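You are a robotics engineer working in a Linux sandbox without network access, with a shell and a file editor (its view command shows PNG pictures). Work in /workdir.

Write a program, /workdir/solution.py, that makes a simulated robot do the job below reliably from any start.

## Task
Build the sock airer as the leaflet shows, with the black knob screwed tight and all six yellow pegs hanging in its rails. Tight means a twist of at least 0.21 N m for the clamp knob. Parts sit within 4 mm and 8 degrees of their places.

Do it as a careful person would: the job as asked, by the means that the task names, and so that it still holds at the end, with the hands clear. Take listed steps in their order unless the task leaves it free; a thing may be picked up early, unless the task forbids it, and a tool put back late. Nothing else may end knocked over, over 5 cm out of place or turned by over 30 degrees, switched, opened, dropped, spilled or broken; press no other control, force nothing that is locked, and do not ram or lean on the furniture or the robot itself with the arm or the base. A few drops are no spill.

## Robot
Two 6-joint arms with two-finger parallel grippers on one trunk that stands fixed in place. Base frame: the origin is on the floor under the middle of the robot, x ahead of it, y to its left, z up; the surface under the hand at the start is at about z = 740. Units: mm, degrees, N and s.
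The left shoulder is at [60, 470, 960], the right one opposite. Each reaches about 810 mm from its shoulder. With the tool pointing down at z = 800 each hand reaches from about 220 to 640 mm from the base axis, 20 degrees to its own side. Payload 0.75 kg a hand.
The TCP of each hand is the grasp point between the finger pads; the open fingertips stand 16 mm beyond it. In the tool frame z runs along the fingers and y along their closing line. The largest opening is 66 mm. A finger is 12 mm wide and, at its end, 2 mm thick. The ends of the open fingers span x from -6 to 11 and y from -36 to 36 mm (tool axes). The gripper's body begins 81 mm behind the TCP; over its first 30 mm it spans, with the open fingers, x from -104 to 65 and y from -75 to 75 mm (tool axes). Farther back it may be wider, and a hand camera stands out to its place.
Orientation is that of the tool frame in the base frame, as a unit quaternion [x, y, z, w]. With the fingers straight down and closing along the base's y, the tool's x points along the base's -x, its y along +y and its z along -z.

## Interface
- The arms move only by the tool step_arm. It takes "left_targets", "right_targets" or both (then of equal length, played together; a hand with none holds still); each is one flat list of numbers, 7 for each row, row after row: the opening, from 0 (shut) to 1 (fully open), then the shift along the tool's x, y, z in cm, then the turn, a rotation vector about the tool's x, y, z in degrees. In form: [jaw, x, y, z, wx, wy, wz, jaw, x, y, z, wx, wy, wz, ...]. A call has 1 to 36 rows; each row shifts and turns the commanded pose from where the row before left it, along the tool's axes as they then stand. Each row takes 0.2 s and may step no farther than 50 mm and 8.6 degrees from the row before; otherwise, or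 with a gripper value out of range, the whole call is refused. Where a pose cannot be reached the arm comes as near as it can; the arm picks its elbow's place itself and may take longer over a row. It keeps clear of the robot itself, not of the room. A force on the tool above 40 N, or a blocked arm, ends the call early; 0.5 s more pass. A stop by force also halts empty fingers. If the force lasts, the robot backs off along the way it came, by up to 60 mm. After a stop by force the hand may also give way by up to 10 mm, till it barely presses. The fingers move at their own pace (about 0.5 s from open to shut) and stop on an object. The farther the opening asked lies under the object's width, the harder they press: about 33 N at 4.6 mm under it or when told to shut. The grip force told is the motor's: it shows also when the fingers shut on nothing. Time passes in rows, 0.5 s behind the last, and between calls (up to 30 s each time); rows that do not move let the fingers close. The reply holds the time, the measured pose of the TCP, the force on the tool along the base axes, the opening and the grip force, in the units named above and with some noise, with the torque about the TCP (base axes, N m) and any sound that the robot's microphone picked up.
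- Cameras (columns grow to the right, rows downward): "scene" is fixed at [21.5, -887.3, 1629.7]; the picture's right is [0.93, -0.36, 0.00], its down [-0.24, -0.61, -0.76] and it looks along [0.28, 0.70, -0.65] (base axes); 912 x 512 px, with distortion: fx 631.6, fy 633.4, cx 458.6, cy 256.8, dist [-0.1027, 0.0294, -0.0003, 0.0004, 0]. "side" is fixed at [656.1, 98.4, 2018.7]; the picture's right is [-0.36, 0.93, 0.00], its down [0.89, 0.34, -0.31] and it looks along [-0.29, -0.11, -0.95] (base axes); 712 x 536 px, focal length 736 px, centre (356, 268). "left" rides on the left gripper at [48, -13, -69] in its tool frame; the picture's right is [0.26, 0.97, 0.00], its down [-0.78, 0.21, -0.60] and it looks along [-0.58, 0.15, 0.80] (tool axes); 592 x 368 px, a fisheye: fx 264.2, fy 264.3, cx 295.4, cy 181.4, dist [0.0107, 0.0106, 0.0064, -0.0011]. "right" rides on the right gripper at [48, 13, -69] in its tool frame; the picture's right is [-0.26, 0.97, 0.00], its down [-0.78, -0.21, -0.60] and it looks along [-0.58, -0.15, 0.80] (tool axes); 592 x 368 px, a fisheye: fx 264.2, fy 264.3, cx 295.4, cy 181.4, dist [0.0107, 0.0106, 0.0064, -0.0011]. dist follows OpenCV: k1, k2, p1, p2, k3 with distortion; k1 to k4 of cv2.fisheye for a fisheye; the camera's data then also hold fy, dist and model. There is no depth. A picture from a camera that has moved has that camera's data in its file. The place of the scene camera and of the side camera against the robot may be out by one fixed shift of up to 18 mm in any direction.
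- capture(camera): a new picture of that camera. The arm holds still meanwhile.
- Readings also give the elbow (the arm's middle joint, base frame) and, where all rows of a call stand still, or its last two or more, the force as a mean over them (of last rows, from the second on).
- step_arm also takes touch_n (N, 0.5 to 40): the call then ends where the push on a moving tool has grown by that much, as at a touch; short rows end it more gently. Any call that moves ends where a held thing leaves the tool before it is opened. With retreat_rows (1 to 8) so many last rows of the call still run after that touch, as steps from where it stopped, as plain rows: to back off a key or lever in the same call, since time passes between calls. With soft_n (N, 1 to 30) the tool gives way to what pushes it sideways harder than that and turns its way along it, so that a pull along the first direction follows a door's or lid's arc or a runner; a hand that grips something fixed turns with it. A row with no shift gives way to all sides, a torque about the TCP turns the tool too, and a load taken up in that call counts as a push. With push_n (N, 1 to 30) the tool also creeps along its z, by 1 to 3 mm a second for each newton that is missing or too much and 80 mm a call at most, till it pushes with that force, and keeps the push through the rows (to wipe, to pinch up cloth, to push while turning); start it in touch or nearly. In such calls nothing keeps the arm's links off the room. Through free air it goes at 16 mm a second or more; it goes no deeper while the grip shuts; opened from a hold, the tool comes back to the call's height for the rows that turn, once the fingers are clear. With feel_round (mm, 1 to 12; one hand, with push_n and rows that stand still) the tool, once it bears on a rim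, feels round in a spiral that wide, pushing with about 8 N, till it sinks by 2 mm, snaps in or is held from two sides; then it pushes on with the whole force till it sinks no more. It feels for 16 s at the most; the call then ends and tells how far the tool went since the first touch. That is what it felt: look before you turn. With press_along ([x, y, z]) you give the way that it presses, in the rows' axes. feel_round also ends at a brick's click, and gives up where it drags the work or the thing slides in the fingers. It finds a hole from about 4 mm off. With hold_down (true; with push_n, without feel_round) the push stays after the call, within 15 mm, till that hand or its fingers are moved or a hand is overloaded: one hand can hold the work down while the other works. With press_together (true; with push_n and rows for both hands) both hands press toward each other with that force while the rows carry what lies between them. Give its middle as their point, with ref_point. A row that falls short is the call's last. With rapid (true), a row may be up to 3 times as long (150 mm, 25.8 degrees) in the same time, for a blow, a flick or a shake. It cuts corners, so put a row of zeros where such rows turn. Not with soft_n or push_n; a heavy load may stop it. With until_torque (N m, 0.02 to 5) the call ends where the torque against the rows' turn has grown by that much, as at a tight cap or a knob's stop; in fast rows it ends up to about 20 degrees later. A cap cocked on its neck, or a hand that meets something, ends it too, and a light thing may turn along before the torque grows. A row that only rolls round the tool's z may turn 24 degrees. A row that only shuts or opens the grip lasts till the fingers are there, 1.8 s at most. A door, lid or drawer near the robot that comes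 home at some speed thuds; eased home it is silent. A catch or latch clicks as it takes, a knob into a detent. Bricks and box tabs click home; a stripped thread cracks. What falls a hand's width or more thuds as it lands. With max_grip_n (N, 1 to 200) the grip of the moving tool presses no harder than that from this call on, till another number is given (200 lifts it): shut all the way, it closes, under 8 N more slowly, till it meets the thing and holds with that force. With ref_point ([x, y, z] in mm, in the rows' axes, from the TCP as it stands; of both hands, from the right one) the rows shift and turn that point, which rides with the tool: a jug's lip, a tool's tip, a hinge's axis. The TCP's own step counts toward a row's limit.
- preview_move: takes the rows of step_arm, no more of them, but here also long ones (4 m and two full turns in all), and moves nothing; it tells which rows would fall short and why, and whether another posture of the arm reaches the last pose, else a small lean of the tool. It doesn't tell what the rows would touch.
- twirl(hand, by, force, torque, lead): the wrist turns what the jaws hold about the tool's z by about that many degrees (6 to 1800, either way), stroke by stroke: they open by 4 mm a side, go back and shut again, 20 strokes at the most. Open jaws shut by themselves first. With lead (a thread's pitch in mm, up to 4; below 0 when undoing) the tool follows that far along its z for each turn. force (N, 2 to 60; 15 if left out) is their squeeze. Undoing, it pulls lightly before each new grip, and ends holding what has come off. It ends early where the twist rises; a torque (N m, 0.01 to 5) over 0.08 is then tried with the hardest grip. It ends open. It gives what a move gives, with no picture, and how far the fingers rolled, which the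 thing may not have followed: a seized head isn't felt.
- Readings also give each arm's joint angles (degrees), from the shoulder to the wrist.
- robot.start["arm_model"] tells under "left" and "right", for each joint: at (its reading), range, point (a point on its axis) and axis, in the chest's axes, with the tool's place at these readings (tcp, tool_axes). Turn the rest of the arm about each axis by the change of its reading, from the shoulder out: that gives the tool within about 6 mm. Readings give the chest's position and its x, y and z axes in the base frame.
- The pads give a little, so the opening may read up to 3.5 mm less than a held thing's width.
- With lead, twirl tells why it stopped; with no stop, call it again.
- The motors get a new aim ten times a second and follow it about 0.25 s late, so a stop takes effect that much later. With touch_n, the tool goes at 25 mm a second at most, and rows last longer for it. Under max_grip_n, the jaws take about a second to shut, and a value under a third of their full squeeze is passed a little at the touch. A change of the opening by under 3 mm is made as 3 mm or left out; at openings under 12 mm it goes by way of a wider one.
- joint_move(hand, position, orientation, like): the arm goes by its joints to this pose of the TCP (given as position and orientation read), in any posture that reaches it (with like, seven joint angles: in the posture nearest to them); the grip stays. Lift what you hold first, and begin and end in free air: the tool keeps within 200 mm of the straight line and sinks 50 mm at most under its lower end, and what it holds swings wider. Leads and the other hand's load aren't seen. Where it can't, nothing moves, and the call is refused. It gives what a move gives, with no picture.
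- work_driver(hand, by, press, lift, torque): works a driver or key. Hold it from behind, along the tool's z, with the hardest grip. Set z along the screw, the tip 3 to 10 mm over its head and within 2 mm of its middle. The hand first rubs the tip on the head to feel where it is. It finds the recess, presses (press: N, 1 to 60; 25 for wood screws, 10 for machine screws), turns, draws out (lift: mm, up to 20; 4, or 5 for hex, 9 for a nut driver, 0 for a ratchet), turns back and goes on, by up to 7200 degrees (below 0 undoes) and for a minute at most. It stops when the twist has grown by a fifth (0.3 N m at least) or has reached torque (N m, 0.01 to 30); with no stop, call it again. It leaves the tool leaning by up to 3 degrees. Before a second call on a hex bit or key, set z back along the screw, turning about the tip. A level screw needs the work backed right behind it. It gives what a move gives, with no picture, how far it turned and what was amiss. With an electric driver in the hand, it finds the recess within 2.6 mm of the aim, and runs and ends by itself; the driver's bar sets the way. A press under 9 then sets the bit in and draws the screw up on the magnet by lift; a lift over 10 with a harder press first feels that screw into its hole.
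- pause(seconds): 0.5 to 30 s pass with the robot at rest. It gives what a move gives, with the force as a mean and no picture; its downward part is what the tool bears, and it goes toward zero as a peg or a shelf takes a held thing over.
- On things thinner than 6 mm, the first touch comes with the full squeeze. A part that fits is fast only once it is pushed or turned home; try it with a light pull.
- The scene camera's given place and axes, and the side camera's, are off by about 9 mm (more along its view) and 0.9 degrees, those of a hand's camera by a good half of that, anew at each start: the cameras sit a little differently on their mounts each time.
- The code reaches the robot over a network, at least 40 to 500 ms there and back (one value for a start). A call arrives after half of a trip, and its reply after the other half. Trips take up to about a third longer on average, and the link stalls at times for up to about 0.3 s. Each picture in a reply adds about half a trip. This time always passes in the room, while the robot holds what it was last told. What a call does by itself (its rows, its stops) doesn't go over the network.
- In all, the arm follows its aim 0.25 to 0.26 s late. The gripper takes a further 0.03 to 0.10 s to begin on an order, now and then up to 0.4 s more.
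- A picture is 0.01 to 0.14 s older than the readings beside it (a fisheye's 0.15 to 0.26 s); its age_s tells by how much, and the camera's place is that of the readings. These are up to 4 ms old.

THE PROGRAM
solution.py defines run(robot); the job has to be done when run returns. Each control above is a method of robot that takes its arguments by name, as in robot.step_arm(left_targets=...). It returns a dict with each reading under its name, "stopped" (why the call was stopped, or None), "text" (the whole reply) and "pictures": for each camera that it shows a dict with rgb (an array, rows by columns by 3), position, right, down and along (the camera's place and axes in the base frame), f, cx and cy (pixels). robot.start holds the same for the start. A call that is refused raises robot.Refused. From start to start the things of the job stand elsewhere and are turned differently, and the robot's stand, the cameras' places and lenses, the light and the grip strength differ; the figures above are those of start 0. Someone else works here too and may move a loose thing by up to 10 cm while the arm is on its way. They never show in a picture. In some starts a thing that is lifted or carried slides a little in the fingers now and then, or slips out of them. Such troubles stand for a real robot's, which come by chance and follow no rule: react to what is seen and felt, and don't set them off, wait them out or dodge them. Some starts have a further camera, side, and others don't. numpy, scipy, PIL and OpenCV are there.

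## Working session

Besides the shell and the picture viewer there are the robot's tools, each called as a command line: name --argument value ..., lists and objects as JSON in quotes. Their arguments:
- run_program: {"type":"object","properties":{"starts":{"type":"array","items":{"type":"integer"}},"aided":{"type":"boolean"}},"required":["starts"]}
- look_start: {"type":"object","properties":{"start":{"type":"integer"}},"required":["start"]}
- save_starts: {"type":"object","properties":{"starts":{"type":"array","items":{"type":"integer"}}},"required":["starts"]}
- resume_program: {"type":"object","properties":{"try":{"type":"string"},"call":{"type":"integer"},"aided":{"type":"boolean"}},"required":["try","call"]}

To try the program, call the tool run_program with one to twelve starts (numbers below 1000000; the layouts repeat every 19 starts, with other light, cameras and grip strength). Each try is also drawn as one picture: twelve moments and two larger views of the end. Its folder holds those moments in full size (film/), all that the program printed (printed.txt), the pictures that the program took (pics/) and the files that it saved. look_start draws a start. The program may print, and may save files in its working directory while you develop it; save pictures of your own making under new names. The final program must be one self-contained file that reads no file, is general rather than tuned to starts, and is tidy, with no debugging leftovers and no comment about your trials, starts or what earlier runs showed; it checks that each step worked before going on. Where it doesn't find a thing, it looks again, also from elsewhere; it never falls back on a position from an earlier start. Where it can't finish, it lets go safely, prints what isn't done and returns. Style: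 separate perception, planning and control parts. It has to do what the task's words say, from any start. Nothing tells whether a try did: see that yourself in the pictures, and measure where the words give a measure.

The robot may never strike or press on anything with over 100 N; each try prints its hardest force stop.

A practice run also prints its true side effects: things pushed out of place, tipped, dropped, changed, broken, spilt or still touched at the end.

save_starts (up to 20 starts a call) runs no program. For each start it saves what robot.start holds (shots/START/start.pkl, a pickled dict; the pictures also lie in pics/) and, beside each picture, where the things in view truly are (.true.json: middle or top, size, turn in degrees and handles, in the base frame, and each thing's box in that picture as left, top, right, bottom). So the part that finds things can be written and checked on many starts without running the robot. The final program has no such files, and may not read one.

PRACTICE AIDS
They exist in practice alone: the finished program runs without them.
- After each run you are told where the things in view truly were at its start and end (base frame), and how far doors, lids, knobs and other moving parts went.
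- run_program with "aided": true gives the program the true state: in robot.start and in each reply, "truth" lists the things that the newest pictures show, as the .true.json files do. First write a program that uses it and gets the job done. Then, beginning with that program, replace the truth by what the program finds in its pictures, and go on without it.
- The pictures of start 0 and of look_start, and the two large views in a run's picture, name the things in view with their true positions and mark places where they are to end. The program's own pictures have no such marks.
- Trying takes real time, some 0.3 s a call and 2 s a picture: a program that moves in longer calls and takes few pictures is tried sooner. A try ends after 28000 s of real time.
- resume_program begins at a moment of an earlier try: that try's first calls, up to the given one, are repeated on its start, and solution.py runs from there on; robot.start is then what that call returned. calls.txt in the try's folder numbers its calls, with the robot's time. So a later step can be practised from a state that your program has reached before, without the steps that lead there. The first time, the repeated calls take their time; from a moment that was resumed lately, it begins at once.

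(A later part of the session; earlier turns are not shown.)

```bash
cd /workdir; sed -n 198,268p src/b_models.py; cat src/d_finding.py
```

```text
    """The ways a thing can rest on the table, with its middle over the origin."""
    shape, poses = SHAPES[kind], []
    for attitude in WAYS_TO_REST.get(kind, [np.eye(4)]):
        x, y, _ = carry(attitude, shape.middle[None])[0]
        lowest = carry(attitude, shape.edges[:, 0])[:, 2].min() - (1.9 if kind == "base" else 0)
        poses.append(shift(-x, -y, TABLE_Z - lowest) @ attitude)
    return poses


def symmetries(kind):
    """The turns about its own axis that leave a thing looking the same."""
    return turn("z", np.arange(0, 360, 360 / TURN_SYMMETRY.get(kind, 2)))


class Thing:
    """One thing in the room, with its pose in the base frame.

    Where it cannot be gripped squarely, the closing fingers are left to turn it by `skew`.
    """

    def __init__(self, kind, pose):
        self.kind, self.shape, self.pose, self.skew = kind, SHAPES[kind], pose, 0

    def pose_in_grip(self):
        return shift(*self.middle()) @ turn("z", self.skew) @ shift(*-self.middle()) @ self.pose

    def middle(self):
        return carry(self.pose, self.shape.middle[None])[0]

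    def lowest(self):
        return carry(self.pose, self.shape.edges[:, 0])[:, 2].min()

    def hulls(self):
        """For each solid, points whose convex hull is that solid."""
        for centre, half, is_round in self.shape.solids:
            flat = carry(turn("z", np.arange(0, 360, 30)), X[None])[:, 0] if is_round else [X + Y, X - Y, Y - X, -X - Y]
            yield carry(self.pose, centre + half * np.concatenate([np.array(flat) + Z, np.array(flat) - Z]))

    def around(self, point, radius):
        """A copy of the thing that has only the edges near a point."""
        part, near = copy.copy(self), length(carry(self.pose, self.shape.edges[:, 0]) - point) < radius
        part.shape = copy.copy(self.shape)
        part.shape.edges, part.shape.hollow = self.shape.edges[near], self.shape.hollow[near]
        return part

    def distance(self, points):
        return self.shape.distance((points - self.pose[:3, 3]) @ self.pose[:3, :3])


def make_airer():
    """The parts in the leaflet's order, placed in the frame of the airer's base."""
    hub = POST_SEAT + POST_SHOULDER
    rails = {"white rail": shift(z=hub + HUB_HEIGHT), "red rail": shift(z=hub + HUB_HEIGHT) @ turn("z", 90)}
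    disc = hub + HUB_HEIGHT + RAIL_HEIGHT
    stack = {"base": np.eye(4), "post": shift(z=POST_SEAT), "hub": shift(z=hub), **rails,
             "disc": shift(z=disc), "knob": shift(z=disc + DISC_HEIGHT)}
    pegs = [Thing("peg", pose @ shift(x, 0, RAIL_HEIGHT - PEG_STEM)) for name, pose in rails.items() for x in PEG_HOLES[name]]
    return [Thing(kind, pose) for kind, pose in stack.items()] + pegs


AIRER = make_airer()
KIT = [part.kind for part in AIRER]
POST, KNOB = KIT.index("post"), KIT.index("knob")
HOLDERS = [None, 0, 1, 1, 1, 1, 1, 3, 3, 3, 3, 4, 4]
PAD = np.array([3.8, 0.0, 11.0])
SQUARE, ROUND = np.arange(0, 360, 90), np.arange(0, 360, 15)


def within_holder(index):
    """The pose of a part of the airer in the frame of the part that takes it."""
    return inverse(AIRER[HOLDERS[index]].pose) @ AIRER[index].pose


# ======================================================================================
# Perception: colours, calibration, and finding the things on the table
# ======================================================================================

COLOURS = ("other", "table", "clear", "plain", "black", "wood", "yellow", "red", "blue")
TABLE_BOUNDS = np.array([[180.0, -600.0], [780.0, 600.0]])
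TABLE_DEPTH = 520.0
LEAFLET_WIDTH, LEAFLET_SLOPE = 420.0, 1.8
PLATFORM_FRONT, PLATFORM_TOP = 195.0, 836.0


def tints(view):
    """For each pixel: log ratios of red and of blue to green, and the log brightness."""
    logs = np.log(cv2.GaussianBlur(view.image, (0, 0), 0.9) + 8)
    return logs[..., 0] - logs[..., 1], logs[..., 2] - logs[..., 1], logs[..., 1]


def label_colours(views):
    """Gives each view a picture of colour names, judged against the table's own colour."""
    grid = np.stack(np.meshgrid(np.arange(300, 580, 8.0), np.arange(-400, 400, 8.0), [TABLE_Z]), -1).reshape(-1, 3)
    for model in dict.fromkeys(view.model for view in views):
        own = [(view, tints(view), view.cells(view.project(grid))) for view in views if view.model is model]
        ground = np.concatenate([np.stack(maps, -1)[cells][~view.hidden[cells]] for view, maps, cells in own])
        table = np.percentile(ground, 35, axis=0)
        for width in (0.12, 0.08, 0.06, 0.06):
            table = np.median(ground[(np.abs(ground - table) < [width, 2.5 * width, 9]).all(1)], axis=0)
        for view, maps, _ in own:
            red, blue, light = (part - level for part, level in zip(maps, table))
            rules = {"blue": (blue > 0.25) & (blue - red > 0.4),
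                     "red": (red > 0.58) & (blue > -0.4),
                     "yellow": (red > 0.07) & (blue < -0.12 - 1.15 * red),
                     "wood": red > 0.21,
                     "black": (light < -0.45) & (red + 0.4 * blue > 0.075),
                     "plain": red + 0.15 * blue > 0.075,
                     "other": (red < -0.25) | (blue < -0.3),
                     "clear": red < -0.035}
            view.labels = np.select(list(rules.values()), [COLOURS.index(name) for name in rules],
                                    COLOURS.index("table")).astype(np.uint8)


def colour_spots(view, colour, height, least, most):
    """Rays to the middles of whole patches of one colour with a fitting area (mm2)."""
    count, labels = cv2.connectedComponents((view.labels == COLOURS.index(colour)).astype(np.uint8))
    cut = labels[cv2.dilate(view.hidden.astype(np.uint8), np.ones((3, 3), np.uint8)) > 0]
    spots = []
    for label in np.setdiff1d(np.nonzero(np.bincount(labels.ravel()) > 30)[0], np.append(cut, 0)):
        rays = view.rays(np.argwhere(labels == label)[:, ::-1])
        dips = np.maximum(-(rays @ view.camera[2, :3]), 0.2)
        area = len(rays) * ((view.camera[2, 3] - TABLE_Z - height) / dips.mean() / view.focal[0]) ** 2
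        if dips.mean() > 0.5 and least < area < most:
            spots.append(unit((rays / dips[:, None] ** 4).sum(0)))
    return spots


def calibrate_roughly(views):
    """First fit of the arms' errors: red, blue and yellow spots must agree between the views."""
    marks = (("red", 12, 2500, 9000), ("blue", 7, 900, 4500), ("yellow", 38, 200, 1400))
    spots = [(i, k, ray, TABLE_Z + mark[1]) for i, view in enumerate(views) for k, mark in enumerate(marks)
             for ray in colour_spots(view, *mark)]
    index, kind, rays, heights = (np.array(column) for column in zip(*spots))
    a, b = np.nonzero(np.triu((kind[:, None] == kind) & (index[:, None] != index)))
    models = list(dict.fromkeys(view.model for view in views))

    def differences(x):
        for model, part in zip(models, x.reshape(len(models), 9)):
            model.errors[:9] = part * ARM_SPREADS[:9]
        cameras = np.array([view.model.camera(view.joints) for view in views])[index]
        ways = (cameras[:, :3, :3] @ rays[:, :, None])[..., 0]
        places = cameras[:, :2, 3] + ways[:, :2] * ((heights - cameras[:, 2, 3]) / ways[:, 2])[:, None]
        return places[a] - places[b]

    x = np.zeros(9 * len(models))
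    for spread in np.geomspace(50, 4, 16):
        misfit = differences(x)
        slopes = np.stack([(differences(x + nudge) - misfit) / 0.01 for nudge in 0.01 * np.eye(len(x))], -1)
        trust = np.where(kind[a] == 2, 0.5 * (spread < 20), 1.0)
        weights = trust * np.exp(-(misfit ** 2).sum(1) / (2 * spread ** 2)) / max(spread / 2, 4) ** 2
        x -= np.linalg.solve(np.einsum("n,nij,nik->jk", weights, slopes, slopes) + np.eye(len(x)),
                             np.einsum("n,nij,ni->j", weights, slopes, misfit) + x)
    differences(x)
    for view in views:
        view.place()


class Votes:
    """For each cell of the space over the table, the share of views that see each colour there."""

    def __init__(self, views, step, height, ignored=()):
        self.step = step
        self.origin = np.append(TABLE_BOUNDS[0], TABLE_Z + step / 2)
        axes = [np.arange(low, high, step) for low, high in zip(self.origin, [*TABLE_BOUNDS[1], TABLE_Z + height])]
        self.points = np.stack(np.meshgrid(*axes, indexing="ij"), -1)
        points = self.points.reshape(-1, 3).astype(np.float32)
        votes = np.zeros((len(COLOURS), len(points)), np.float32)
        for view in views:
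            local = carry(inverse(view.camera).astype(np.float32), points)
            cells = view.cells(view.pixels(local))
            hidden = view.hidden | view.covered_by(hull for thing in ignored for hull in thing.hulls())
            weights = ~hidden[cells] * (350 / np.maximum(length(local), 300)) ** 3
            votes[view.labels[cells], np.arange(len(points))] += weights
        self.shares = (votes / (votes.sum(0) + 0.2)).reshape(len(COLOURS), *self.points.shape[:3])

    def share(self, *colours):
        return sum(self.shares[COLOURS.index(colour)] for colour in colours)

    def best_poses(self, kind, taken, count):
        """Resting poses whose inside shows the thing's colour and whose surroundings do not."""
        shape = SHAPES[kind]
        empty = np.minimum(self.share("table", "clear") * 2.5, 1)
        own = self.share(*{"wood": ("wood", "plain"), "plain": ("plain", "black"), "black": ("black", "plain")}
                         .get(shape.colour, (shape.colour,)))
        inside, outside = (own, -own) if shape.colour == "clear" else (own - empty, (empty - own) / 2)
        seeds = ndimage.uniform_filter(inside[:, :, 2], 3) > 0.15
        seeds = np.argwhere(seeds)
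        seeds = seeds[(seeds % (2 if shape.radius > 60 else 1) == 0).all(1)]
        for thing in taken:
            seeds = seeds[thing.distance(self.points[seeds[:, 0], seeds[:, 1], 2]) > 3]
        pad = int(shape.radius / self.step) + 6
        inside, outside = (np.pad(volume, ((pad, pad), (pad, pad), (0, 0))) for volume in (inside, outside))
        strides = np.array(inside.strides) // inside.itemsize
        rng = np.random.default_rng(0)
        body, halo = (rng.permutation(shape.cloud(max(3.5, shape.radius / 40), *bounds)) for bounds in ((-99, -2), (7, 13)))
        found = []
        for way, rest in enumerate(resting_poses(kind)):
            sweep = 360 / len(symmetries(kind)) if way == 0 else 360
            poses = turn("z", np.arange(0, sweep, np.clip(250 / shape.radius, 2, 15))) @ rest
            scores = np.zeros((len(poses), len(seeds)))
            for volume, cloud in ((inside, body), (outside, halo)):
                heights = carry(rest, cloud)[:, 2] - TABLE_Z
                cloud = cloud[(heights > 1) & (heights < self.step * volume.shape[2] - 1)][:90]
                for score, cells in zip(scores, np.round((carry(poses, cloud) - self.origin * Z) / self.step).astype(int)):
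                    score += volume.ravel()[((seeds + pad) @ strides[:2])[:, None] + cells @ strides].mean(1)
            best = scores.argmax(0)
            found += [(score - 0.05 * (way > 0), way, seed, poses[k]) for score, seed, k in zip(scores.max(0), seeds, best)]
        chosen = []
        for score, way, seed, pose in sorted(found, key=lambda entry: -entry[0]):
            if len(chosen) == count or score < 0.25:
                break
            if all(way != other or length(seed - place) * self.step > 22 for _, other, place, _ in chosen):
                chosen.append((score, way, seed, shift(*self.points[seed[0], seed[1], 0, :2]) @ pose))
        return [(score, pose) for score, _, _, pose in chosen]


def best_views(views, thing, count):
    """The views that show most of the thing."""
    seen = [EdgeSamples.of(view, thing, []).worth.sum() for view in views]
    return [views[k] for k in np.argsort(seen)[::-1][:count]]


def fit_resting(views, thing, others):
    """Fits a thing that lies on the table, tries its other ways to stand, and returns the support."""
    tries = []
    schedule = (7, 5, 4, 3, 2, 1.5, 1) if thing.kind == "cover" else (3, 2, 1.5, 1)
    for pose in look_alikes(thing):
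        trial = Thing(thing.kind, pose)
        support = adjust(views, {trial: lying_freedom(trial, 5, 12)}, schedule, screens=others, view_spreads=STILL)
        tries.append((support[trial] - 0.08 * (trial.pose[2, 2] < -0.9), trial.pose))
    support, thing.pose = max(tries, key=lambda entry: entry[0])
    return support


def look_alikes(thing):
    """Poses that colours alone cannot tell from the thing's own."""
    if thing.kind == "base":
        return thing.pose @ turn("z", [0, 30, 60])
    if thing.kind == "peg" and abs(thing.pose[2, 2]) > 0.9:
        return thing.pose @ turn("z", np.arange(0, 180, 30))
    if thing.kind in ("peg", "white rail", "red rail"):
        rests = [rest for rest in resting_poses(thing.kind) if thing.kind != "peg" or abs(rest[2, 2]) < 0.9]
        axis = 2 if thing.kind == "peg" else 0
        return [shift(*thing.middle()[:2]) @ turn("z", heading(thing.pose[:3, axis]) - heading(rest[:3, axis])) @ rest
                for rest in rests]
    return [thing.pose]


def heading(direction):
    return np.degrees(np.arctan2(direction[..., 1], direction[..., 0]))


def overlaps(a, b):
    return (b.distance(carry(a.pose, a.shape.cloud(max(4.0, a.shape.radius / 20), -99, -1))) < -5).any()


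def find_things(views, kinds, known):
    """Finds things of the given kinds (one for each mention) beside those already known."""
    votes = Votes(views, 4.0, 108, [thing for thing in known if thing.lowest() > TABLE_Z + 8])
    found = []
    for kind in [kind for kind in SEARCH_ORDER if kind in kinds]:
        wanted, rated = kinds.count(kind), []
        others = known + found
        candidates = votes.best_poses(kind, others, wanted + 3)
        if kind == "post":
            candidates = [(1.2, block.pose @ shift(z=6)) for block in others if block.kind == "post block"] + candidates
        for score, pose in candidates:
            if score > min(candidates[:wanted], key=lambda entry: entry[0])[0] - 0.25:
                thing = Thing(kind, pose)
                support = fit_resting(best_views(views, thing, 6), thing, others)
                rated.append((score + 1.5 * support, thing, score, support))
        TRACE("candidates", kind, [(r[1].middle()[:2].round().tolist(), round(float(r[2]), 2), round(float(r[3]), 2)) for r in rated])
        for _, thing, _, support in sorted(rated, key=lambda entry: -entry[0]):
            rivals = [other for other in known + found if (kind, other.kind) != ("post", "post block")]
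            if wanted and support > (0.15 if kind == "cover" else 0.38) and not any(overlaps(thing, other) for other in rivals):
                found.append(thing)
                wanted -= 1
    return found


SEARCH_ORDER = ("base", "hub", "disc", "red rail", "white rail", "peg block", "post block", "post", "peg", "knob", "cover")
FURNISHINGS = ["peg block", "post block", "cover"]


def calibrate(views):
    """Finds both arms' errors from the survey's pictures."""
    adjust(views, {}, (7, 6, 5, 4, 3, 2, 1, 1), calibrate=True)
    label_colours(views)
    calibrate_roughly(views)
    marks = find_things(views, ["base", "hub", "disc", "red rail", "white rail", "peg block", "post block"], [])
    adjust(views, {thing: lying_freedom(thing, 20, 5) for thing in marks}, (4, 3, 2.5, 2, 1.5, 1, 1), calibrate=True)


class Ground:
    """The table's outline and the heights of whatever stands on it apart from the known things."""

    def __init__(self, views, known):
        votes = Votes(views, 6.0, 280, ignored=known)
        self.step, self.origin = votes.step, votes.origin[:2]
        bare = votes.share("table", "clear")
        top = cv2.morphologyEx((bare[:, :, 0] > 0.6).astype(np.uint8), cv2.MORPH_OPEN, np.ones((5, 5), np.uint8))
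        self.table = cv2.fillConvexPoly(np.zeros_like(top), cv2.convexHull(cv2.findNonZero(top)), 1) > 0
        filled = bare < 0.12
        foot = filled[:, :, 1] & (votes.share(*COLOURS)[:, :, 1] > 0.6) & ndimage.binary_erosion(self.table, iterations=3, border_value=1)
        foot = ndimage.binary_dilation(ndimage.binary_opening(foot, np.ones((2, 2))))
        filled = ndimage.binary_dilation(filled, np.ones((3, 3, 1)))
        self.heights = foot * np.cumprod(filled[:, :, 1:], axis=2).sum(2) * self.step + foot * self.step
        self.wall = self.origin[0] + self.step * np.nonzero(self.table.any(1))[0][0] + TABLE_DEPTH
        self.lean_leaflets()

    def lean_leaflets(self):
        """What is as wide as a leaflet slopes back like one, though the cameras cannot tell its depth."""
        labels, count = ndimage.label(self.heights)
        for label in range(1, count + 1):
            patch = labels == label
            if patch.any(0).sum() * self.step > LEAFLET_WIDTH / 2:
                depth = np.cumsum(np.cumsum(patch, axis=0) > 0, axis=0) * self.step
                self.heights = np.where(depth > 0, np.minimum(depth * LEAFLET_SLOPE, 280), self.heights)
        solid = self.heights[..., None] > np.arange(60) * self.step
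        self.free = (ndimage.distance_transform_edt(~solid, self.step) - self.step / 2).astype(np.float32)

    def strangers(self):
        """The middles of the small things that were not recognised."""
        labels, count = ndimage.label(self.heights)
        patches = [np.argwhere(labels == label) for label in range(1, count + 1)]
        return [np.append(self.origin + self.step * cells.mean(0), TABLE_Z + 20) for cells in patches if len(cells) * self.step ** 2 < 9000]

    def cells(self, points):
        cells = (points - [*(self.origin - self.step / 2), TABLE_Z]) / self.step
        return tuple(np.clip(cells, 0, np.array(self.free.shape) - 1).astype(int).T)

    def distance(self, points):
        """Distance of points from the table, the robot's platform, the wall and the unknown things."""
        x, _, z = points.T
        platform = np.hypot(np.maximum(x - PLATFORM_FRONT, 0), np.maximum(z - PLATFORM_TOP, 0))
        return np.minimum(np.minimum(self.free[self.cells(points)], z - TABLE_Z + 1), np.minimum(platform, self.wall - x))
```

```bash
cd /workdir; cat src/d_watching.py src/e_planning.py src/e_world.py
```

```text
# ======================================================================================
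# Perception: taking stock of the table, and close looks at single things
# ======================================================================================

WIDE, NARROW, EXACT = (7, 5, 4, 3, 2, 1.5, 1, 1), (4, 3, 2, 1.5, 1, 1), (2, 1.5, 1)
CLOSE_SPREADS = np.array([1.5, 1.5, 1.2, 0.25, 0.25, 0.25])
SURE, DOUBTFUL = 0.55, 0.33


def still_there(views, things, tower):
    """Those of the things that the pictures show where they were."""
    def support(thing):
        slack = freedom(thing, shift(*thing.middle()), [3, 3, 0, 0, 0, 4])
        return adjust(best_views(views, thing, 6), {thing: slack}, NARROW, screens=things + tower, view_spreads=STILL)[thing]

    supports = [support(thing) for thing in things]
    TRACE("still there", [(thing.kind, round(found, 2)) for thing, found in zip(things, supports)])
    return [thing for thing, found in zip(things, supports) if found > (0.12 if thing.kind == "cover" else 0.5)]


def settle_all(views, things, tower):
    """Fits the things on the table and the arms' errors together, twice trying the things' other ways to lie."""
    lying = [thing for thing in things if thing.lowest() < TABLE_Z + 8]
    for _ in range(2):
        adjust(views, {thing: lying_freedom(thing, 5, 5) for thing in lying}, (2.5, 1.5, 1, 1), screens=tower, calibrate=True)
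        for thing in lying:
            if thing.kind in KIT:
                fit_resting(best_views(views, thing, 6), thing, [other for other in things + tower if other is not thing])


def best_fit(view, thing, guesses, slack, screens=(), schedule=NARROW):
    """Fits a thing from each of some first guesses. Keeps the best pose and returns its support."""
    fits = []
    for rank, pose in enumerate(guesses):
        thing.pose = pose
        support = adjust([view], {thing: slack(thing)}, schedule, screens=screens, view_spreads=STILL)[thing]
        fits.append((support - 0.02 * (rank > 0), thing.pose))
    support, thing.pose = max(fits, key=lambda fit: fit[0])
    return support


def see_loose(view, thing, screens):
    """Fits a loose thing in a close picture and returns the support."""
    def slack(fitted):
        return freedom(fitted, shift(*fitted.middle()), [4, 4, 0.5, 0.2, 0.2, 8])

    first = thing.pose
    standing_peg = thing.kind == "peg" and abs(first[2, 2]) > 0.9
    support = best_fit(view, thing, first @ turn("z", [0, 90] if standing_peg else [0]), slack, screens, WIDE)
    if support < SURE:
        moved = turn("z", SQUARE + 45)[:, :3, 0] * 7
        turned = first @ turn("z", [30, 60, 120, 150]) if standing_peg else []
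        support = best_fit(view, thing, [thing.pose, *(shift(*moved.T) @ first), *turned], slack, screens)
    return support


def see_held(view, load):
    """Fits a thing whose pose is given in the tool frame, hides it in the picture and returns the support."""
    def slack(fitted):
        return freedom(fitted, pad, [1.5, 0.5, 1.5, 0.7, 3, 1])

    pad, held = view.tool @ shift(*PAD), Thing(load.kind, view.tool @ load.pose)
    support = best_fit(view, held, [held.pose], slack)
    if support < SURE:
        slips = [shift(x, 0, z) @ turn("y", tilt) for x, z in ((0, 0), (0, 6), (0, -4), (5, 0), (-5, 0)) for tilt in (0, 7, -7, 15, -15, 25, -25)]
        support = best_fit(view, held, [held.pose, *(pad @ np.array(slips) @ shift(*-PAD) @ load.pose)], slack)
    before, load.pose = load.pose, inverse(view.tool) @ held.pose
    TRACE("load", load.kind, support, to_twist(inverse(shift(*PAD)) @ load.pose @ inverse(before) @ shift(*PAD)))
    view.hidden |= view.covered_by(held.hulls())
    return support


def shown(view, things, screens):
    """How much of each thing's outline lies open to a view."""
    return np.array([EdgeSamples.of(view, thing, [*things, *screens]).worth.sum() for thing in things])


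def fit_tower(view, parts, screens, schedule):
    """Fits the camera and the parts built so far, and returns each one's support.

    The whole may shift and turn on the table, the post rocks in its socket, and each part may turn about it.
    """
    base = parts[0]
    socket = base.pose @ shift(z=(POST_SEAT + SOCKET_TOP) / 2)
    own = {part: freedom(part, part.pose, [0, 0, 0, 0, 0, 1]) for part in parts}
    joined = {part: freedom(part, socket, [1, 1, 0, 0.7 * (part is not base), 0.7 * (part is not base), 2]) for part in parts}
    return np.array(list(adjust([view], own, schedule, joined, screens, CLOSE_SPREADS).values()))


def see_tower(view, tower, screens, schedule):
    """Fits the tower, from other first guesses too if it is poorly borne out.

    Returns the support, or None if too little of the tower is in sight.
    """
    parts = [part for part in tower.values() if part.kind != "peg"]
    weights = shown(view, parts, screens) * [4 if "rail" in part.kind else 1 for part in parts]
    if weights.sum() < 12:
        return None
    axis, fits = parts[0].pose, []
    first = np.array([shift(*axis[:2, 3], TABLE_Z + AIRER[index].pose[2, 3]) @ turn("z", heading(part.pose[:3, 0]))
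                      for index, part in tower.items() if part in parts])
    slips = [np.eye(4), *turn("z", np.outer(range(3, 25, 3), [1, -1]).ravel()), *shift(*5 * turn("z", SQUARE)[:, :3, 0].T)]
    for slip in slips:
        for part, pose in zip(parts, axis @ slip @ inverse(axis) @ first):
            part.pose = pose
        support = np.average(fit_tower(view, parts, screens, NARROW if fits else schedule), weights=weights)
        if not fits or support > max(fits[0][0] + 0.06, SURE - 0.05):
            fits.append((support, [part.pose for part in parts], view.camera, view.tool))
        if fits[-1][0] > SURE + 0.03:
            break
    support, poses, view.camera, view.tool = max(fits, key=lambda fit: fit[0])
    for part, pose in zip(parts, poses if support > DOUBTFUL else first):
        part.pose = pose
    for index in tower:
        if KIT[index] == "peg":
            tower[index].pose = tower[HOLDERS[index]].pose @ within_holder(index)
    return support


def see_detail(view, thing, point, radius, screens):
    """Fits only the edges of a thing near a point. Returns the thing's pose by those, and their support."""
    def slack(fitted):
        return freedom(fitted, pose_of(fitted.pose[:3, :3], point), [1, 1, 0.2, 0.1, 0.1, 1])

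    detail = thing.around(point, radius)
    support = best_fit(view, detail, [detail.pose], slack, [other for other in screens if other is not thing])
    return detail.pose, support


def see_lift(view, part, seated, highest, screens):
    """How far above the pose `seated` a picture shows a part, and the support for that."""
    def slack(fitted):
        return freedom(fitted, fitted.pose, [0.4, 0.4, 1.5, 0.7, 0.7, 2])

    support = best_fit(view, part, seated @ shift(z=np.arange(0, highest + 5, 4.0)), slack, screens, EXACT)
    return (inverse(seated) @ part.pose)[2, 3], support


# ======================================================================================
# Planning: room for the arm, and paths
# ======================================================================================

PATH_ROOM = 16.0
TRAVEL_PER_DEGREE = np.array([9, 9, 7, 3.5, 3.5, 2.2])


def box_points(low, high, step):
    """Points on the surface of a box, at most `step` apart."""
    axes = [np.linspace(a, b, int(np.ceil((b - a) / step)) + 1) for a, b in zip(low, high)]
    grid = np.stack(np.meshgrid(*axes), -1).reshape(-1, 3)
    return grid[((grid == low) | (grid == high)).any(1)]


@functools.cache
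def gripper_spheres(side, opening):
    """Centres and radii of spheres that cover a gripper, in the tool frame."""
    pieces = []
    for back in (0, 5, 10, 16, 23, 31, 41, 52, 66, 82):
        taper = min(back, 52)
        cut = box_points((-1.5 - 0.352 * taper, opening / 2 + 0.095 * back, 16 - back),
                         (9 + 0.2 * taper, opening / 2 + 2 + 0.67 * taper, 16 - back), 6 + back / 4)
        pieces += [(cut * [1, s, 1], 2 + back / 14) for s in (1, -1)]
    camera_y = -13 if side == "left" else 13
    pieces += [(box_points((-28, -63, -113), (28, 63, -93), 22), 18),
               (box_points((-92, -18, -118), (-45, 18, -93), 22), 18),
               (box_points((42, camera_y - 10, -100), (56, camera_y + 10, -76), 22), 18),
               (np.outer([-135, -165, -200], Z), 46)]
    return np.concatenate([c for c, _ in pieces]), np.concatenate([np.full(len(c), r) for c, r in pieces])


class Obstacles:
    """Everything that the arm has to keep off."""

    def __init__(self, things, ground):
        self.things, self.ground = list(things), ground

    def plus(self, *things):
        return Obstacles([*self.things, *things], self.ground)

    def without(self, *things):
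        return Obstacles([thing for thing in self.things if thing not in things], self.ground)

    def clearance(self, centres, radii):
        """For each set of spheres (... x n x 3), the least gap to an obstacle, up to PATH_ROOM."""
        points = centres.reshape(-1, 3)
        reach = np.broadcast_to(radii + PATH_ROOM, centres.shape[:-1]).ravel()
        free = np.minimum(self.ground.distance(points), reach)
        x, y, z = points.T.copy()
        for thing in self.things:
            corners = carry(thing.pose, thing.shape.corners)
            middle, half = (corners.max(0) + corners.min(0)) / 2, np.ptp(corners, axis=0) / 2
            near = np.nonzero(z - reach < middle[2] + half[2])[0]
            near = near[np.abs(y[near] - middle[1]) < half[1] + reach[near]]
            near = near[np.abs(x[near] - middle[0]) < half[0] + reach[near]]
            free[near] = np.minimum(free[near], thing.distance(points[near]))
        return (free.reshape(centres.shape[:-1]) - radii).min(-1)


class FloorRoom:
    """A map of how far each place on the table is from its edges and from what stands on or over it."""

    def __init__(self, obstacles):
        self.step, self.origin = obstacles.ground.step, obstacles.ground.origin
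        free = (obstacles.ground.table & (obstacles.ground.heights == 0)).astype(np.uint8)
        for hull in (hull for thing in obstacles.things for hull in thing.hulls()):
            cells = np.round((hull[:, :2] - self.origin) / self.step).astype(np.int32)
            cv2.fillConvexPoly(free, cv2.convexHull(cells[:, ::-1].copy()), 0)
        self.room = (ndimage.distance_transform_edt(np.pad(free, 1))[1:-1, 1:-1] - 0.5) * self.step

    def at(self, points):
        cells = (points[..., :2] - self.origin) / self.step
        return ndimage.map_coordinates(self.room, cells.reshape(-1, 2).T, order=1).reshape(cells.shape[:-1])

    def places(self, least, stride):
        """Places with at least that much room, on every `stride`-th cell."""
        return self.origin + np.argwhere(self.room[::stride, ::stride] >= least) * stride * self.step


class Body:
    """Spheres that cover an arm's forearm, its gripper and the thing that it holds."""

    def __init__(self, model, opening, load=None):
        self.model = model
        self.centres, self.radii = gripper_spheres(model.side, round(opening))
        if load is not None:
            points = carry(load.pose, load.shape.edges[::2, 0])
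            self.centres = np.concatenate([self.centres, points])
            self.radii = np.append(self.radii, np.full(len(points), 2.0))

    def spheres(self, joints):
        elbow, _, tool = self.model.frames(joints)
        forearm = carry(elbow, np.outer(np.linspace(60, FOREARM, 7), X))
        return np.concatenate([carry(tool, self.centres), forearm], -2), np.append(self.radii, np.full(7, 42.0))

    def clearance(self, obstacles, joints):
        return obstacles.clearance(*self.spheres(joints))


def travel(a, b):
    """Roughly how far the gripper moves between two sets of joint angles."""
    return length((b - a) * TRAVEL_PER_DEGREE)


def plan_path(body, obstacles, start, goal):
    """Joint angles at the corners of a clear path, or None. Near its ends it may be tighter."""
    ends = np.array([start, goal])
    end_room = body.clearance(obstacles, ends)
    end_spheres = body.spheres(ends)[0][:, :-7:10]

    def are_clear(joints, room):
        centres, radii = body.spheres(joints)
        away = length(centres[:, None, :-7:10] - end_spheres).mean(-1)
        needed = np.minimum((end_room - 1.5 + away * room / 60).min(-1), room - 0.5)
        return obstacles.clearance(centres, radii) >= needed

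    @functools.cache
    def is_joined(a, b, room):
        steps = np.linspace(nodes[a], nodes[b], int(travel(nodes[a], nodes[b]) / 9) + 2)
        return are_clear(steps[2::5], room).all() and are_clear(steps, room).all()

    def search(room):
        queue, reached = [(0.0, 0.0, [0])], set()
        for _ in range(1500):
            if not queue:
                break
            _, so_far, route = heapq.heappop(queue)
            node = route[-1]
            if node in reached or (node and not is_joined(route[-2], node, room)):
                continue
            if node == 1:
                return nodes[route]
            reached.add(node)
            costs = so_far + travel(nodes[node], nodes) + 40
            for other, outlook in enumerate(costs + 1.3 * travel(nodes, goal)):
                if other not in reached:
                    heapq.heappush(queue, (outlook, costs[other], route + [other]))
        return None

    if end_room[1] < end_room[0]:
        path = plan_path(body, obstacles, goal, start)
        return None if path is None else path[::-1]
    rng, tools = np.random.default_rng(0), body.model.tool(ends)
    rises = [body.model.joints(shift(z=[30, 70, 130]) @ tool) for tool in tools]
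    folds = [end + np.outer([4, 10, 20], fold) for end in ends for fold in ([0, -1, 0, 0, 0, 0], [0, -1.5, 1.2, 0, 0, 0])]
    nodes, fresh = ends, np.concatenate(rises + folds)
    for room, spread in ((PATH_ROOM, 8), (PATH_ROOM, 16), (PATH_ROOM, 28), (11, 12), (11, 20), (7, 12), (7, 30), (7, 20)):
        fresh = fresh[joint_margin(fresh) > 0]
        nodes = np.concatenate([nodes, fresh[are_clear(fresh, room)]])
        path = search(room)
        if path is not None:
            return path
        along = np.clip(rng.uniform(-0.3, 1.3, (30, 1)), 0, 1)
        between = start + (goal - start) * along + spread * (rng.normal(size=(30, 6)) * [0.6, 0.6, 1, 1, 1, 1.5] - [0, 0.6, 0, 0, 0, 0])
        beside = [body.model.joints(shift(*(5 * spread * (rng.normal(size=(15, 3)) + 0.7 * Z)).T) @ tool) for tool in tools]
        fresh = np.concatenate([between, *beside])
    return None


def straight_path(model, start, goal, step=10.0):
    """Joint angles along the straight way between two poses of the tool."""
    twist = to_twist(inverse(start) @ goal)
    count = int(max(length(twist[:3]), 4 * length(twist[3:])) / step) + 1
    return model.joints(np.array([start @ from_twist(twist * k / count) for k in range(1, count + 1)]))


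class Seat:
    """The place of the airer's part number `index`, fixed to the part that takes it."""

    def __init__(self, index, anchor, relative):
        self.index, self.kind, self.anchor, self.relative = index, KIT[index], anchor, relative

    def pose(self, lift=0.0):
        return self.anchor.pose @ self.relative @ shift(z=lift)


class World:
    """What is known of the table: its ground, the things that are not in a hand, and what is built.

    `tower` maps numbers of the airer's parts to things; `site` is where its base is to stand.
    """

    def __init__(self, things, ground):
        self.things, self.ground = things, ground
        self.tower, self.site = {}, None

    def obstacles(self):
        return Obstacles(self.things, self.ground)

    def foreseen(self, index):
        """The obstacles, apart from loose parts, when the turn of that part of the airer has come."""
        return self.obstacles().without(*self.loose()).plus(*[self.planned(k) for k in self.open_places() if k < index])

    def loose(self, *kinds):
        return [thing for thing in self.things if thing.kind in (kinds or KIT) and thing not in self.tower.values()]

    def missing(self, kinds):
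        return list((collections.Counter(kinds) - collections.Counter(thing.kind for thing in self.things)).elements())

    def open_places(self, *kinds):
        return [index for index, kind in enumerate(KIT) if index not in self.tower and kind in (kinds or KIT)]

    def planned(self, index):
        """A part of the airer where it is going to be."""
        return Thing(KIT[index], (self.tower[0].pose if self.tower else self.site) @ AIRER[index].pose)

    def seats(self, index):
        """The seats of a part, one for each way round that it can go."""
        holder, ways = HOLDERS[index], symmetries(KIT[index])
        anchor = self.tower.get(holder) or self.planned(holder)
        return [Seat(index, anchor, within_holder(index) @ way) for way in ways[::len(ways) // 8 or 1]]

    def add(self, thing, seat):
        """Counts a thing as built in."""
        thing.pose = seat.anchor.pose @ within_holder(seat.index)
        self.tower[seat.index] = thing
```

```bash
cd /workdir; cat src/f_grasps.py src/g_control.py
```

```text
# ======================================================================================
# Planning: grasps, moves, and the site to build on
# ======================================================================================

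Grasp = collections.namedtuple("Grasp", "pose width opening")
Move = collections.namedtuple("Move", "cost side thing grasp goal")

BACK_OFF, TABLE_RISE = 45.0, 30.0
TABLE_WEIGHT, SEAT_WEIGHT, RELAY_COST, DEAD_END = 0.5, 1.5, 3.0, 60.0

# For each kind: the points where the pads may go, the closing directions, and the widths there.
GRIPS = {
    "base": ([(0, 0, 36)], SQUARE, 32),
    "post": ([(0, 0, 135), (0, 0, 100), (0, 0, 65)], SQUARE, 18),
    "hub": ([(0, 0, 8)], SQUARE, 54),
    "white rail": ([(x, 0, 9) for x in (28, -28, 40, -40)], (0, 180), 25),
    "red rail": ([(x, 0, 9) for x in (28, -28, 40, -40)], (0, 180), 25),
    "disc": ([(0, 0, 7.5)], ROUND, 49.5),
    "knob": ([(0, 0, 13)], ROUND, 31),
    "peg": ([(0, 0, 58)], SQUARE, (18, 20)),
}
# How far above its seat a part is brought.
RISE = {"base": 0, "post": 48, "hub": 64, "white rail": 52, "red rail": 52, "disc": 34, "knob": 22, "peg": 62}


@functools.cache
def grasps_of(kind):
    """Tool poses in the thing's frame, their tilts, how much each is disliked, and the widths."""
    points, yaws, widths = GRIPS[kind]
    grasps = []
    for (rank, point), yaw, tilt in itertools.product(enumerate(points), yaws, np.arange(-135, 136, 7.5)):
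        pose = shift(*point) @ turn("z", yaw) @ POINTING_DOWN @ turn("y", tilt) @ shift(*-PAD)
        lowest = carry(pose, np.array(finger_section(16, 0, 0, 0)))[:, 2].min()
        dislike = 0.4 * (rank // 2 if "rail" in kind else rank)
        grasps.append((shift(z=max(0, 2.5 - lowest)) @ pose, tilt, dislike, np.resize(widths, 2)[int(yaw % 180 > 0)]))
    return [np.array(column) for column in zip(*grasps)]


def make_grasp(kind, index):
    poses, _, _, widths = grasps_of(kind)
    return Grasp(poses[index], widths[index], min(widths.max() + 13, 66))


def rise_of(thing):
    """How far a thing has to be lifted to come free."""
    return TABLE_RISE if thing.lowest() < TABLE_Z + 3 else RISE[thing.kind]


def strain(model, tools, rise):
    """How awkward it is for an arm to work at tool poses and above them; inf where it cannot."""
    joints = model.joints(np.array([tools, shift(z=rise) @ tools, tools @ shift(z=-BACK_OFF)]))
    margin = joint_margin(joints).min(0)
    stretch = np.maximum(75 - joints[..., 2].min(0), 0)
    camera_on_top = tools[..., 2, 0] > 0.05
    cost = (stretch / 14) ** 2 + 8 / (np.abs(margin) + 3) + (angle_between(tools[..., :3, 2], -Z) / 25) ** 2 + 0.6 * camera_on_top
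    return np.where((margin > 1) & (np.abs(joints - joints[0]).max((0, -1)) < 40), cost, np.inf)


def handling_costs(model, thing, obstacles, rise, allowed=True):
    """For each grasp, the cost of taking or leaving the thing where it is; inf where impossible."""
    tools = thing.pose_in_grip() @ grasps_of(thing.kind)[0]
    costs = np.where(allowed, strain(model, tools, rise), np.inf)
    able = np.isfinite(costs)
    if able.any():
        tools = tools[able]
        stations = [shift(z=rise * k) @ tools for k in (0, 0.3, 0.6, 1)] + [tools @ shift(z=-BACK_OFF * k) for k in (0.4, 1)]
        body = Body(model, make_grasp(thing.kind, 0).opening)
        room = body.clearance(obstacles.plus(thing), np.nan_to_num(model.joints(np.array(stations))))
        lowest = room.min(0)
        costs[able] += np.where(lowest > 0, 4 / (np.abs(lowest) + 1) + 8 / (np.abs(room[[3, 5]].min(0)) + 2), np.inf)
    return costs


def taking_costs(models, thing, obstacles):
    """The cost of taking the thing, for each arm and grasp."""
    others, dislike = obstacles.without(thing), grasps_of(thing.kind)[2]
    return np.array([TABLE_WEIGHT * handling_costs(models[side], thing, others, rise_of(thing)) + dislike for side in SIDES])


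def seating_costs(models, seats, obstacles):
    """The cost of seating a part, for each seat, arm and grasp."""
    kind = seats[0].kind
    upright = np.abs(grasps_of(kind)[1]) <= 60
    return SEAT_WEIGHT * np.array([[handling_costs(models[side], Thing(kind, seat.pose()), obstacles, RISE[kind], upright)
                                    for side in SIDES] for seat in seats])


def cheapest(costs, thing, goals):
    """The move that belongs to the least of costs given for each goal, arm and grasp."""
    goal, side, grasp = np.unravel_index(costs.argmin(), costs.shape)
    return Move(costs.min(), SIDES[side], thing, make_grasp(thing.kind, grasp), goals[goal])


def free_places(thing, obstacles, rests):
    """Poses of the thing on free parts of the table, and how crowded each is."""
    room = FloorRoom(obstacles)
    yaws = np.arange(0, 360 / min(len(symmetries(thing.kind)), 4), 15 if len(symmetries(thing.kind)) <= 4 else 90)
    poses = (shift(*room.places(20, 3).T)[:, None, None] @ turn("z", yaws)[:, None] @ np.array(rests)).reshape(-1, 4, 4)
    gaps = room.at(carry(poses, thing.shape.edges[::5, 0])).min(1)
    return poses[gaps > 10], 40 / np.minimum(gaps[gaps > 10], 45)


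def rough_costs(model, tools, *surroundings):
    """Costs of handling things on the table that mind only the wrist's room, for each set of obstacles."""
    costs = np.array([TABLE_WEIGHT * strain(model, tools, TABLE_RISE)] * len(surroundings))
    able = np.isfinite(costs[0])
    wrists = carry(tools[able], np.outer([-110, -160, -210], Z))
    for row, obstacles in zip(costs, surroundings):
        row[able] += np.where(obstacles.clearance(wrists, np.full(3, 48.0)) > 0, 0, np.inf)
    return costs


def best_relay(models, thing, seating, now, later):
    """The best way to put the thing down elsewhere, given the costs of seating it and the obstacles then."""
    taking = taking_costs(models, thing, now)
    now, later = now.without(thing), later.without(thing)
    places, crowding = free_places(thing, now.plus(*later.things), resting_poses(thing.kind)[:1])
    grasps, _, dislike, _ = grasps_of(thing.kind)
    seating = seating + dislike
    useful = np.isfinite([taking, seating]).any(0)

    def total(putting, retaking):
        direct = (retaking + seating).min((-1, -2))
        by_another_place = (putting.min(-1) + seating.min(-1)).min(-1) + 3 * RELAY_COST
        onward = np.min([direct, by_another_place, DEAD_END + np.minimum(putting.min(-1), 9).sum(-1)], 0)
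        return taking + putting + onward[..., None, None] + RELAY_COST

    rough = np.full((2, len(places), *taking.shape), np.inf)
    for k, side in enumerate(SIDES):
        rough[:, :, k, useful[k]] = rough_costs(models[side], places[:, None] @ grasps[useful[k]], now, later)
    outlook = total(*rough).min((1, 2)) + crowding
    best = Move(np.inf, None, thing, None, None)
    for tried in range(100):
        if not len(places) or outlook.min() + tried / 8 >= best.cost:
            break
        k = outlook.argmin()
        exact = [[handling_costs(models[side], Thing(thing.kind, places[k]), obstacles, TABLE_RISE, np.isfinite(costs[k, s]))
                  for s, side in enumerate(SIDES)] for obstacles, costs in zip((now, later), rough)]
        move = cheapest(total(*TABLE_WEIGHT * np.array(exact))[None] + crowding[k], thing, places[[k]])
        best = move if move.cost < best.cost else best
        outlook += np.exp(-length(places[:, :2, 3] - places[k, :2, 3]) / 15) / 2
        outlook[k] = np.inf
    return best


def place_for_load(model, load, opening, obstacles):
    """A free place where an arm can put down what it holds, however it holds it; None if there is none."""
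    places, crowding = free_places(load, obstacles, resting_poses(load.kind)[:3])
    places = (places[:, None] @ symmetries(load.kind)[::len(symmetries(load.kind)) // 12 or 1]).reshape(-1, 4, 4)
    tools = places @ inverse(load.pose)
    costs = rough_costs(model, tools, obstacles)[0] + np.repeat(crowding, len(places) // len(crowding)) + 3 * (places[:, 2, 2] < 0.9)
    for k in np.argsort(costs)[:min(200, np.isfinite(costs).sum())]:
        stations = np.array([tools[k], shift(z=TABLE_RISE) @ tools[k], tools[k] @ shift(z=-BACK_OFF)])
        if Body(model, opening).clearance(obstacles, model.joints(stations)).min() > 0:
            return places[k]
    return None


def places_to_look_from(models, point, obstacles):
    """Arms and joint angles that show a point closely from up to three sides."""
    rng, chosen = np.random.default_rng(0), []
    turns = turn("z", rng.uniform(0, 360, 400)) @ turn("y", rng.uniform(0, 45, 400)) @ turn("z", rng.uniform(0, 360, 400))
    tools = shift(*point) @ turns @ POINTING_DOWN @ shift(25, 0, -rng.uniform(90, 150, 400))
    for side, model in models.items():
        costs = strain(model, tools, 0)
        able = np.nonzero(costs < 12)[0]
        clear = Body(model, 66).clearance(obstacles, model.joints(tools[able])) > 12 if len(able) else []
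        chosen += [(costs[k], side, model.joints(tools[k])) for k in able[clear]]
    looks, sights = [], []
    for _, side, joints in sorted(chosen, key=lambda entry: entry[0]):
        sight = models[side].camera(joints)[:3, 3] - point
        if len(looks) < 3 and all(angle_between(sight, other) > 30 for other in sights):
            looks.append((side, joints))
            sights.append(sight)
    return looks


def pair_up(models, things, seatings, obstacles):
    """Shares the things among the seats. Gives for each pair the cost of the direct move, the thing and the seat."""
    takings = [taking_costs(models, thing, obstacles) for thing in things]
    costs = np.array([[min((taking + seating).min(), DEAD_END + min(taking.min(), 9)) for seating in seatings] for taking in takings])
    return [(costs[row, column], things[row], column) for row, column in zip(*linear_sum_assignment(costs))]


def way_of_base(start, goal):
    """Poses of the base as it slides straight from one pose to another."""
    steps = np.linspace(0, 1, int(gap(start, goal)[0] / 20) + 2)
    yaw = heading((inverse(start) @ goal)[:3, 0])
    return shift(*np.outer(steps, goal[:3, 3] - start[:3, 3]).T) @ start @ turn("z", steps * yaw)


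def best_slide(models, base, site, obstacles):
    """The best arm and grasp to slide the base to the site."""
    goals = np.array([goal for goal in site @ symmetries("base") if gap(base.pose, goal)[1] < 80])
    others = obstacles.without(base)
    costs = [[np.mean([handling_costs(models[side], Thing("base", pose), others, 0) for pose in way_of_base(base.pose, goal)], 0)
              + gap(base.pose, goal)[1] / 30 for side in SIDES] for goal in goals]
    return cheapest(np.array(costs), base, goals)


def lies_in_way(thing, places):
    """Whether the base would touch the thing, for each way (... x n x 2) that its middle may take."""
    outline = carry(thing.pose, thing.shape.edges[::3, 0])[:, :2]
    return length(places[..., None, :] - outline).min((-1, -2)) < BASE_RADIUS + 8


def rank_sites(models, base, loose, fixed):
    """Poses for the base, the best first: all seats are easy to reach, and little has to be cleared away."""
    room, start = FloorRoom(fixed), base.pose[:2, 3]
    places = room.places(BASE_RADIUS + 4, 2)
    places = np.concatenate([[start], places[length(places - start) < 260]])
    ways = start + (places - start)[:, None] * np.linspace(0, 1, 12)[:, None]
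    is_open = room.at(ways).min(1) >= min(BASE_RADIUS + 4, room.at(start) - 2)
    places, ways = places[is_open], ways[is_open]
    costs = length(places - start) / 60 + 6 / (room.at(places) - BASE_RADIUS + 1).clip(2)
    costs += sum(lies_in_way(thing, ways) * RELAY_COST * (1 + thing.shape.radius / 100) for thing in loose)
    sites = shift(*places.T, TABLE_Z)[:, None] @ turn("z", np.arange(0, 180, 15))
    costs = costs[:, None]
    for part in AIRER[1:]:
        grasps, tilts, dislike, _ = grasps_of(part.kind)
        grasps = grasps[np.isin(tilts, (0,) if part.kind == "knob" else (0, -15, -30, -45)) & (dislike == 0)]
        tools = sites[:, :, None] @ part.pose @ grasps[::1 + 2 * (len(grasps) > 50)]
        middle = np.mean([thing.middle() for thing in loose if thing.kind == part.kind] or [base.middle()], 0)
        costs = costs + np.min([SEAT_WEIGHT * strain(models[side], tools, RISE[part.kind]).min(-1)
                                + RELAY_COST * (length((middle - SHOULDERS[side])[:2]) > 640) for side in SIDES], 0).clip(0, DEAD_END)
    return sites.reshape(-1, 4, 4)[np.argsort(costs.ravel())]


# ======================================================================================
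# Control: one arm
# ======================================================================================

TAP = 0.65


class Trouble(Exception):
    """A step did not go as planned, and the table has to be looked over again."""


class Rethink(Exception):
    """A step was broken off because things are known to be other than planned."""


class Arm:
    """Sends an arm its rows, keeps track of the commanded pose and makes up for the joints' lag."""

    def __init__(self, robot, side):
        self.robot, self.side, self.model = robot, side, ArmModel(side)
        self.jaw = 1.0
        self.load = self.grasp = None
        self.drift = np.eye(4)
        self.lag_found = np.zeros((2, 6))
        self.rising = np.full(6, 0.5)
        self.read(robot.start)
        self.camera_mount = inverse(self.reading) @ camera_pose(robot.start["pictures"][side])
        self.take_over(self.joints)

    def read(self, reply):
        """Takes the readings from a reply; the tool's pose refines the rounded joint angles."""
        self.reading = pose_of(Rotation.from_quat(reply[self.side + "_orientation"]).as_matrix(), reply[self.side + "_position"])
        angles = np.delete(reply[self.side + "_joint angles"], 2) * (MIRROR if self.side == "left" else 1)
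        here, *moved = link_frames(SHOULDERS[self.side], angles + np.eye(7, 6, -1) * 0.03)[2]
        misfit, *slopes = to_twist(inverse(here) @ np.array([self.reading, *moved])) / np.repeat([0.15, 0.08], 3)
        slopes = np.array(slopes)
        self.joints = angles + 0.03 * np.linalg.solve(slopes @ slopes.T + np.eye(6), slopes @ misfit)
        self.opening = reply[self.side + "_width"]
        self.force = np.array(reply[self.side + "_ft_force"])
        self.torque = np.array(reply[self.side + "_torque"])
        return reply

    def tool(self):
        """Where the tool is, with the drift from the model that the last picture showed."""
        return self.drift @ self.model.tool(self.joints)

    def take_over(self, command):
        """Sets the commanded pose anew, so that the rows to come start from a known one."""
        pose = link_frames(SHOULDERS[self.side], command)[2]
        self.read(self.robot.joint_move(hand=self.side, position=pose[:3, 3].tolist(),
                                        orientation=Rotation.from_matrix(pose[:3, :3]).as_quat().tolist()))
        self.command = command

    def relax(self):
        """Commands the arm to stay where it is, pressing on nothing."""
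        self.rising[:] = 0.5
        self.take_over(self.joints + self.lags(self.joints, 0.5))

    def lags(self, joints, rising):
        """How far each joint's command must lead it; `rising` is 1 as its angle rises, 0 as it falls."""
        reach = length(link_frames(np.zeros(3), joints)[1][:2, 3])
        down, up = self.lag_found + [[-0.15, 0.1 - 0.0056 * reach, -0.7, -0.2, -0.4, -0.2],
                                     [0.15, 0.7 - 0.0021 * reach, 0.3, 0.2, 0.15, 0.2]]
        return down + (up - down) * rising

    def play(self, commands, **options):
        """Plays joint commands, one for each row. Returns why they were stopped, or None."""
        for first in range(0, len(commands), 36):
            chunk = np.array([self.command, *commands[first:first + 36]])
            poses = link_frames(SHOULDERS[self.side], chunk)[2]
            steps = to_twist(inverse(poses[:-1]) @ poses[1:]) * [0.1, 0.1, 0.1, 1, 1, 1]
            rows = np.insert(steps, 0, self.jaw, axis=1).round(6).ravel().tolist()
            reply = self.read(self.robot.step_arm(**{self.side + "_targets": rows}, **options))
            self.command = chunk[-1]
            if reply["stopped"] or "push_n" in options:
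                self.relax()
            if self.load and self.opening < self.grasp.width - 6:
                kind, self.load = self.load.kind, None
                raise Trouble(f"the {kind} has slipped out of the fingers")
            if reply["stopped"]:
                return reply["stopped"]
        return None

    def follow(self, path, pace=35.0, learn=True, **options):
        """Moves through the joint angles of a path, by at most `pace` mm a row, easing in at its end.

        What the joints fall short by is added to their lags; `learn` may also name single joints for that.
        """
        corners = np.array([self.joints, *path])
        if joint_margin(corners[1:]).min() < -6:
            raise Trouble("a pose is out of reach")
        passed = np.append(0, np.cumsum(travel(corners[:-1], corners[1:]) + 1e-6))
        marks, step = [passed[-1]], min(pace, 3.0)
        while marks[0] > step:
            marks.insert(0, marks[0] - step)
            step = min(pace, 1.8 * step)
        marks = np.union1d(marks, passed[1:]) if len(path) < 6 else np.array(marks)
        wanted = np.stack([np.interp(marks, passed, column) for column in corners.T], 1)
        commands, turned = [self.command], self.joints.copy()
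        for joints in wanted:
            moved = np.abs(joints - turned) > 0.04
            self.rising = np.where(moved, joints > turned, self.rising)
            turned = np.where(moved, joints, turned)
            commands += small_steps(commands[-1], joints + self.lags(joints, self.rising))
        stopped = self.play(commands[1:], **options)
        if not stopped:
            self.lag_found += 0.8 * learn * np.clip(corners[-1] - self.joints, -0.8, 0.8) * [self.rising == 0, self.rising == 1]
        return stopped

    def glide(self, *goals, pace=8.0, **options):
        """Moves the tool along straight lines through the poses."""
        poses = inverse(self.drift) @ np.array([self.tool(), *goals])
        return self.follow(np.concatenate([straight_path(self.model, a, b) for a, b in zip(poses, poses[1:])]), pace, **options)

    def approach(self, start, goal):
        """Comes to the goal by way of `start`, with every joint taking a run-up from one side.

        The same approach falls short in the same way, so a second one is more exact than the first.
        """
        first, last = self.model.joints(inverse(self.drift) @ np.array([start, goal]))
        run_up = np.where(first - last > -0.2, 1, -1) * np.maximum(np.abs(first - last), 0.6)
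        return self.follow([last + run_up, last], 8.0)

    def swings(self, point):
        """For each base axis, the turns of waist, shoulder and wrist pitch that move a point of the tool 1 mm along it."""
        used = np.eye(6)[[0, 1, 4]]
        here, *moved = carry(self.model.tool(self.joints + [0 * used[0], *used]), point[None])[:, 0]
        return np.linalg.solve(np.array(moved) - here, used)

    def tap(self, joints, ease):
        """Presses down lightly with the shoulder, aims the other joints at some angles, and tells whether the hand sank.

        Waist and wrist are too soft to drag anything; with `ease` the shoulder lets up first, so that they can follow.
        """
        is_shoulder, before = np.arange(6) == 1, self.joints[1]
        self.rising = np.where(is_shoulder, 1.0, 0.5)
        pressing = np.where(is_shoulder, before + TAP, joints) + self.lags(joints, self.rising)
        eased = np.where(is_shoulder, before + self.lags(joints, 0.3), pressing)
        unhindered(self.play([eased] * (3 if ease else 0) + [pressing] * 2))
        return self.joints[1] - before > TAP / 3.5

    def roll(self, angle, pace, **options):
        """Turns the last joint alone to an angle, by `pace` degrees a row."""
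        goal = np.append(self.command[:5], angle)
        return self.play(np.linspace(self.command, goal, int(abs(angle - self.command[5]) / pace) + 2)[1:], **options)

    def set_opening(self, opening, **options):
        self.jaw = float(np.clip(opening / 66, 0, 1))
        self.play([self.command] * 2, **options)

    def look(self):
        picture = self.robot.capture(camera=self.side)["pictures"][self.side]
        joints = solve_joints(SHOULDERS[self.side], camera_pose(picture) @ inverse(self.camera_mount))
        return View(picture, self.model, joints, self.opening)


def camera_pose(picture):
    axes = np.array([picture["right"], picture["down"], picture["along"]]).T
    return pose_of(Rotation.from_matrix(axes).as_matrix(), picture["position"])


def small_steps(start, goal):
    """Joint commands from one to another, close enough together for single rows."""
    distance, angle = gap(*link_frames(np.zeros(3), np.array([start, goal]))[2])
    return list(np.linspace(start, goal, int(max(distance / 42, angle / 7.5)) + 2)[1:])
```

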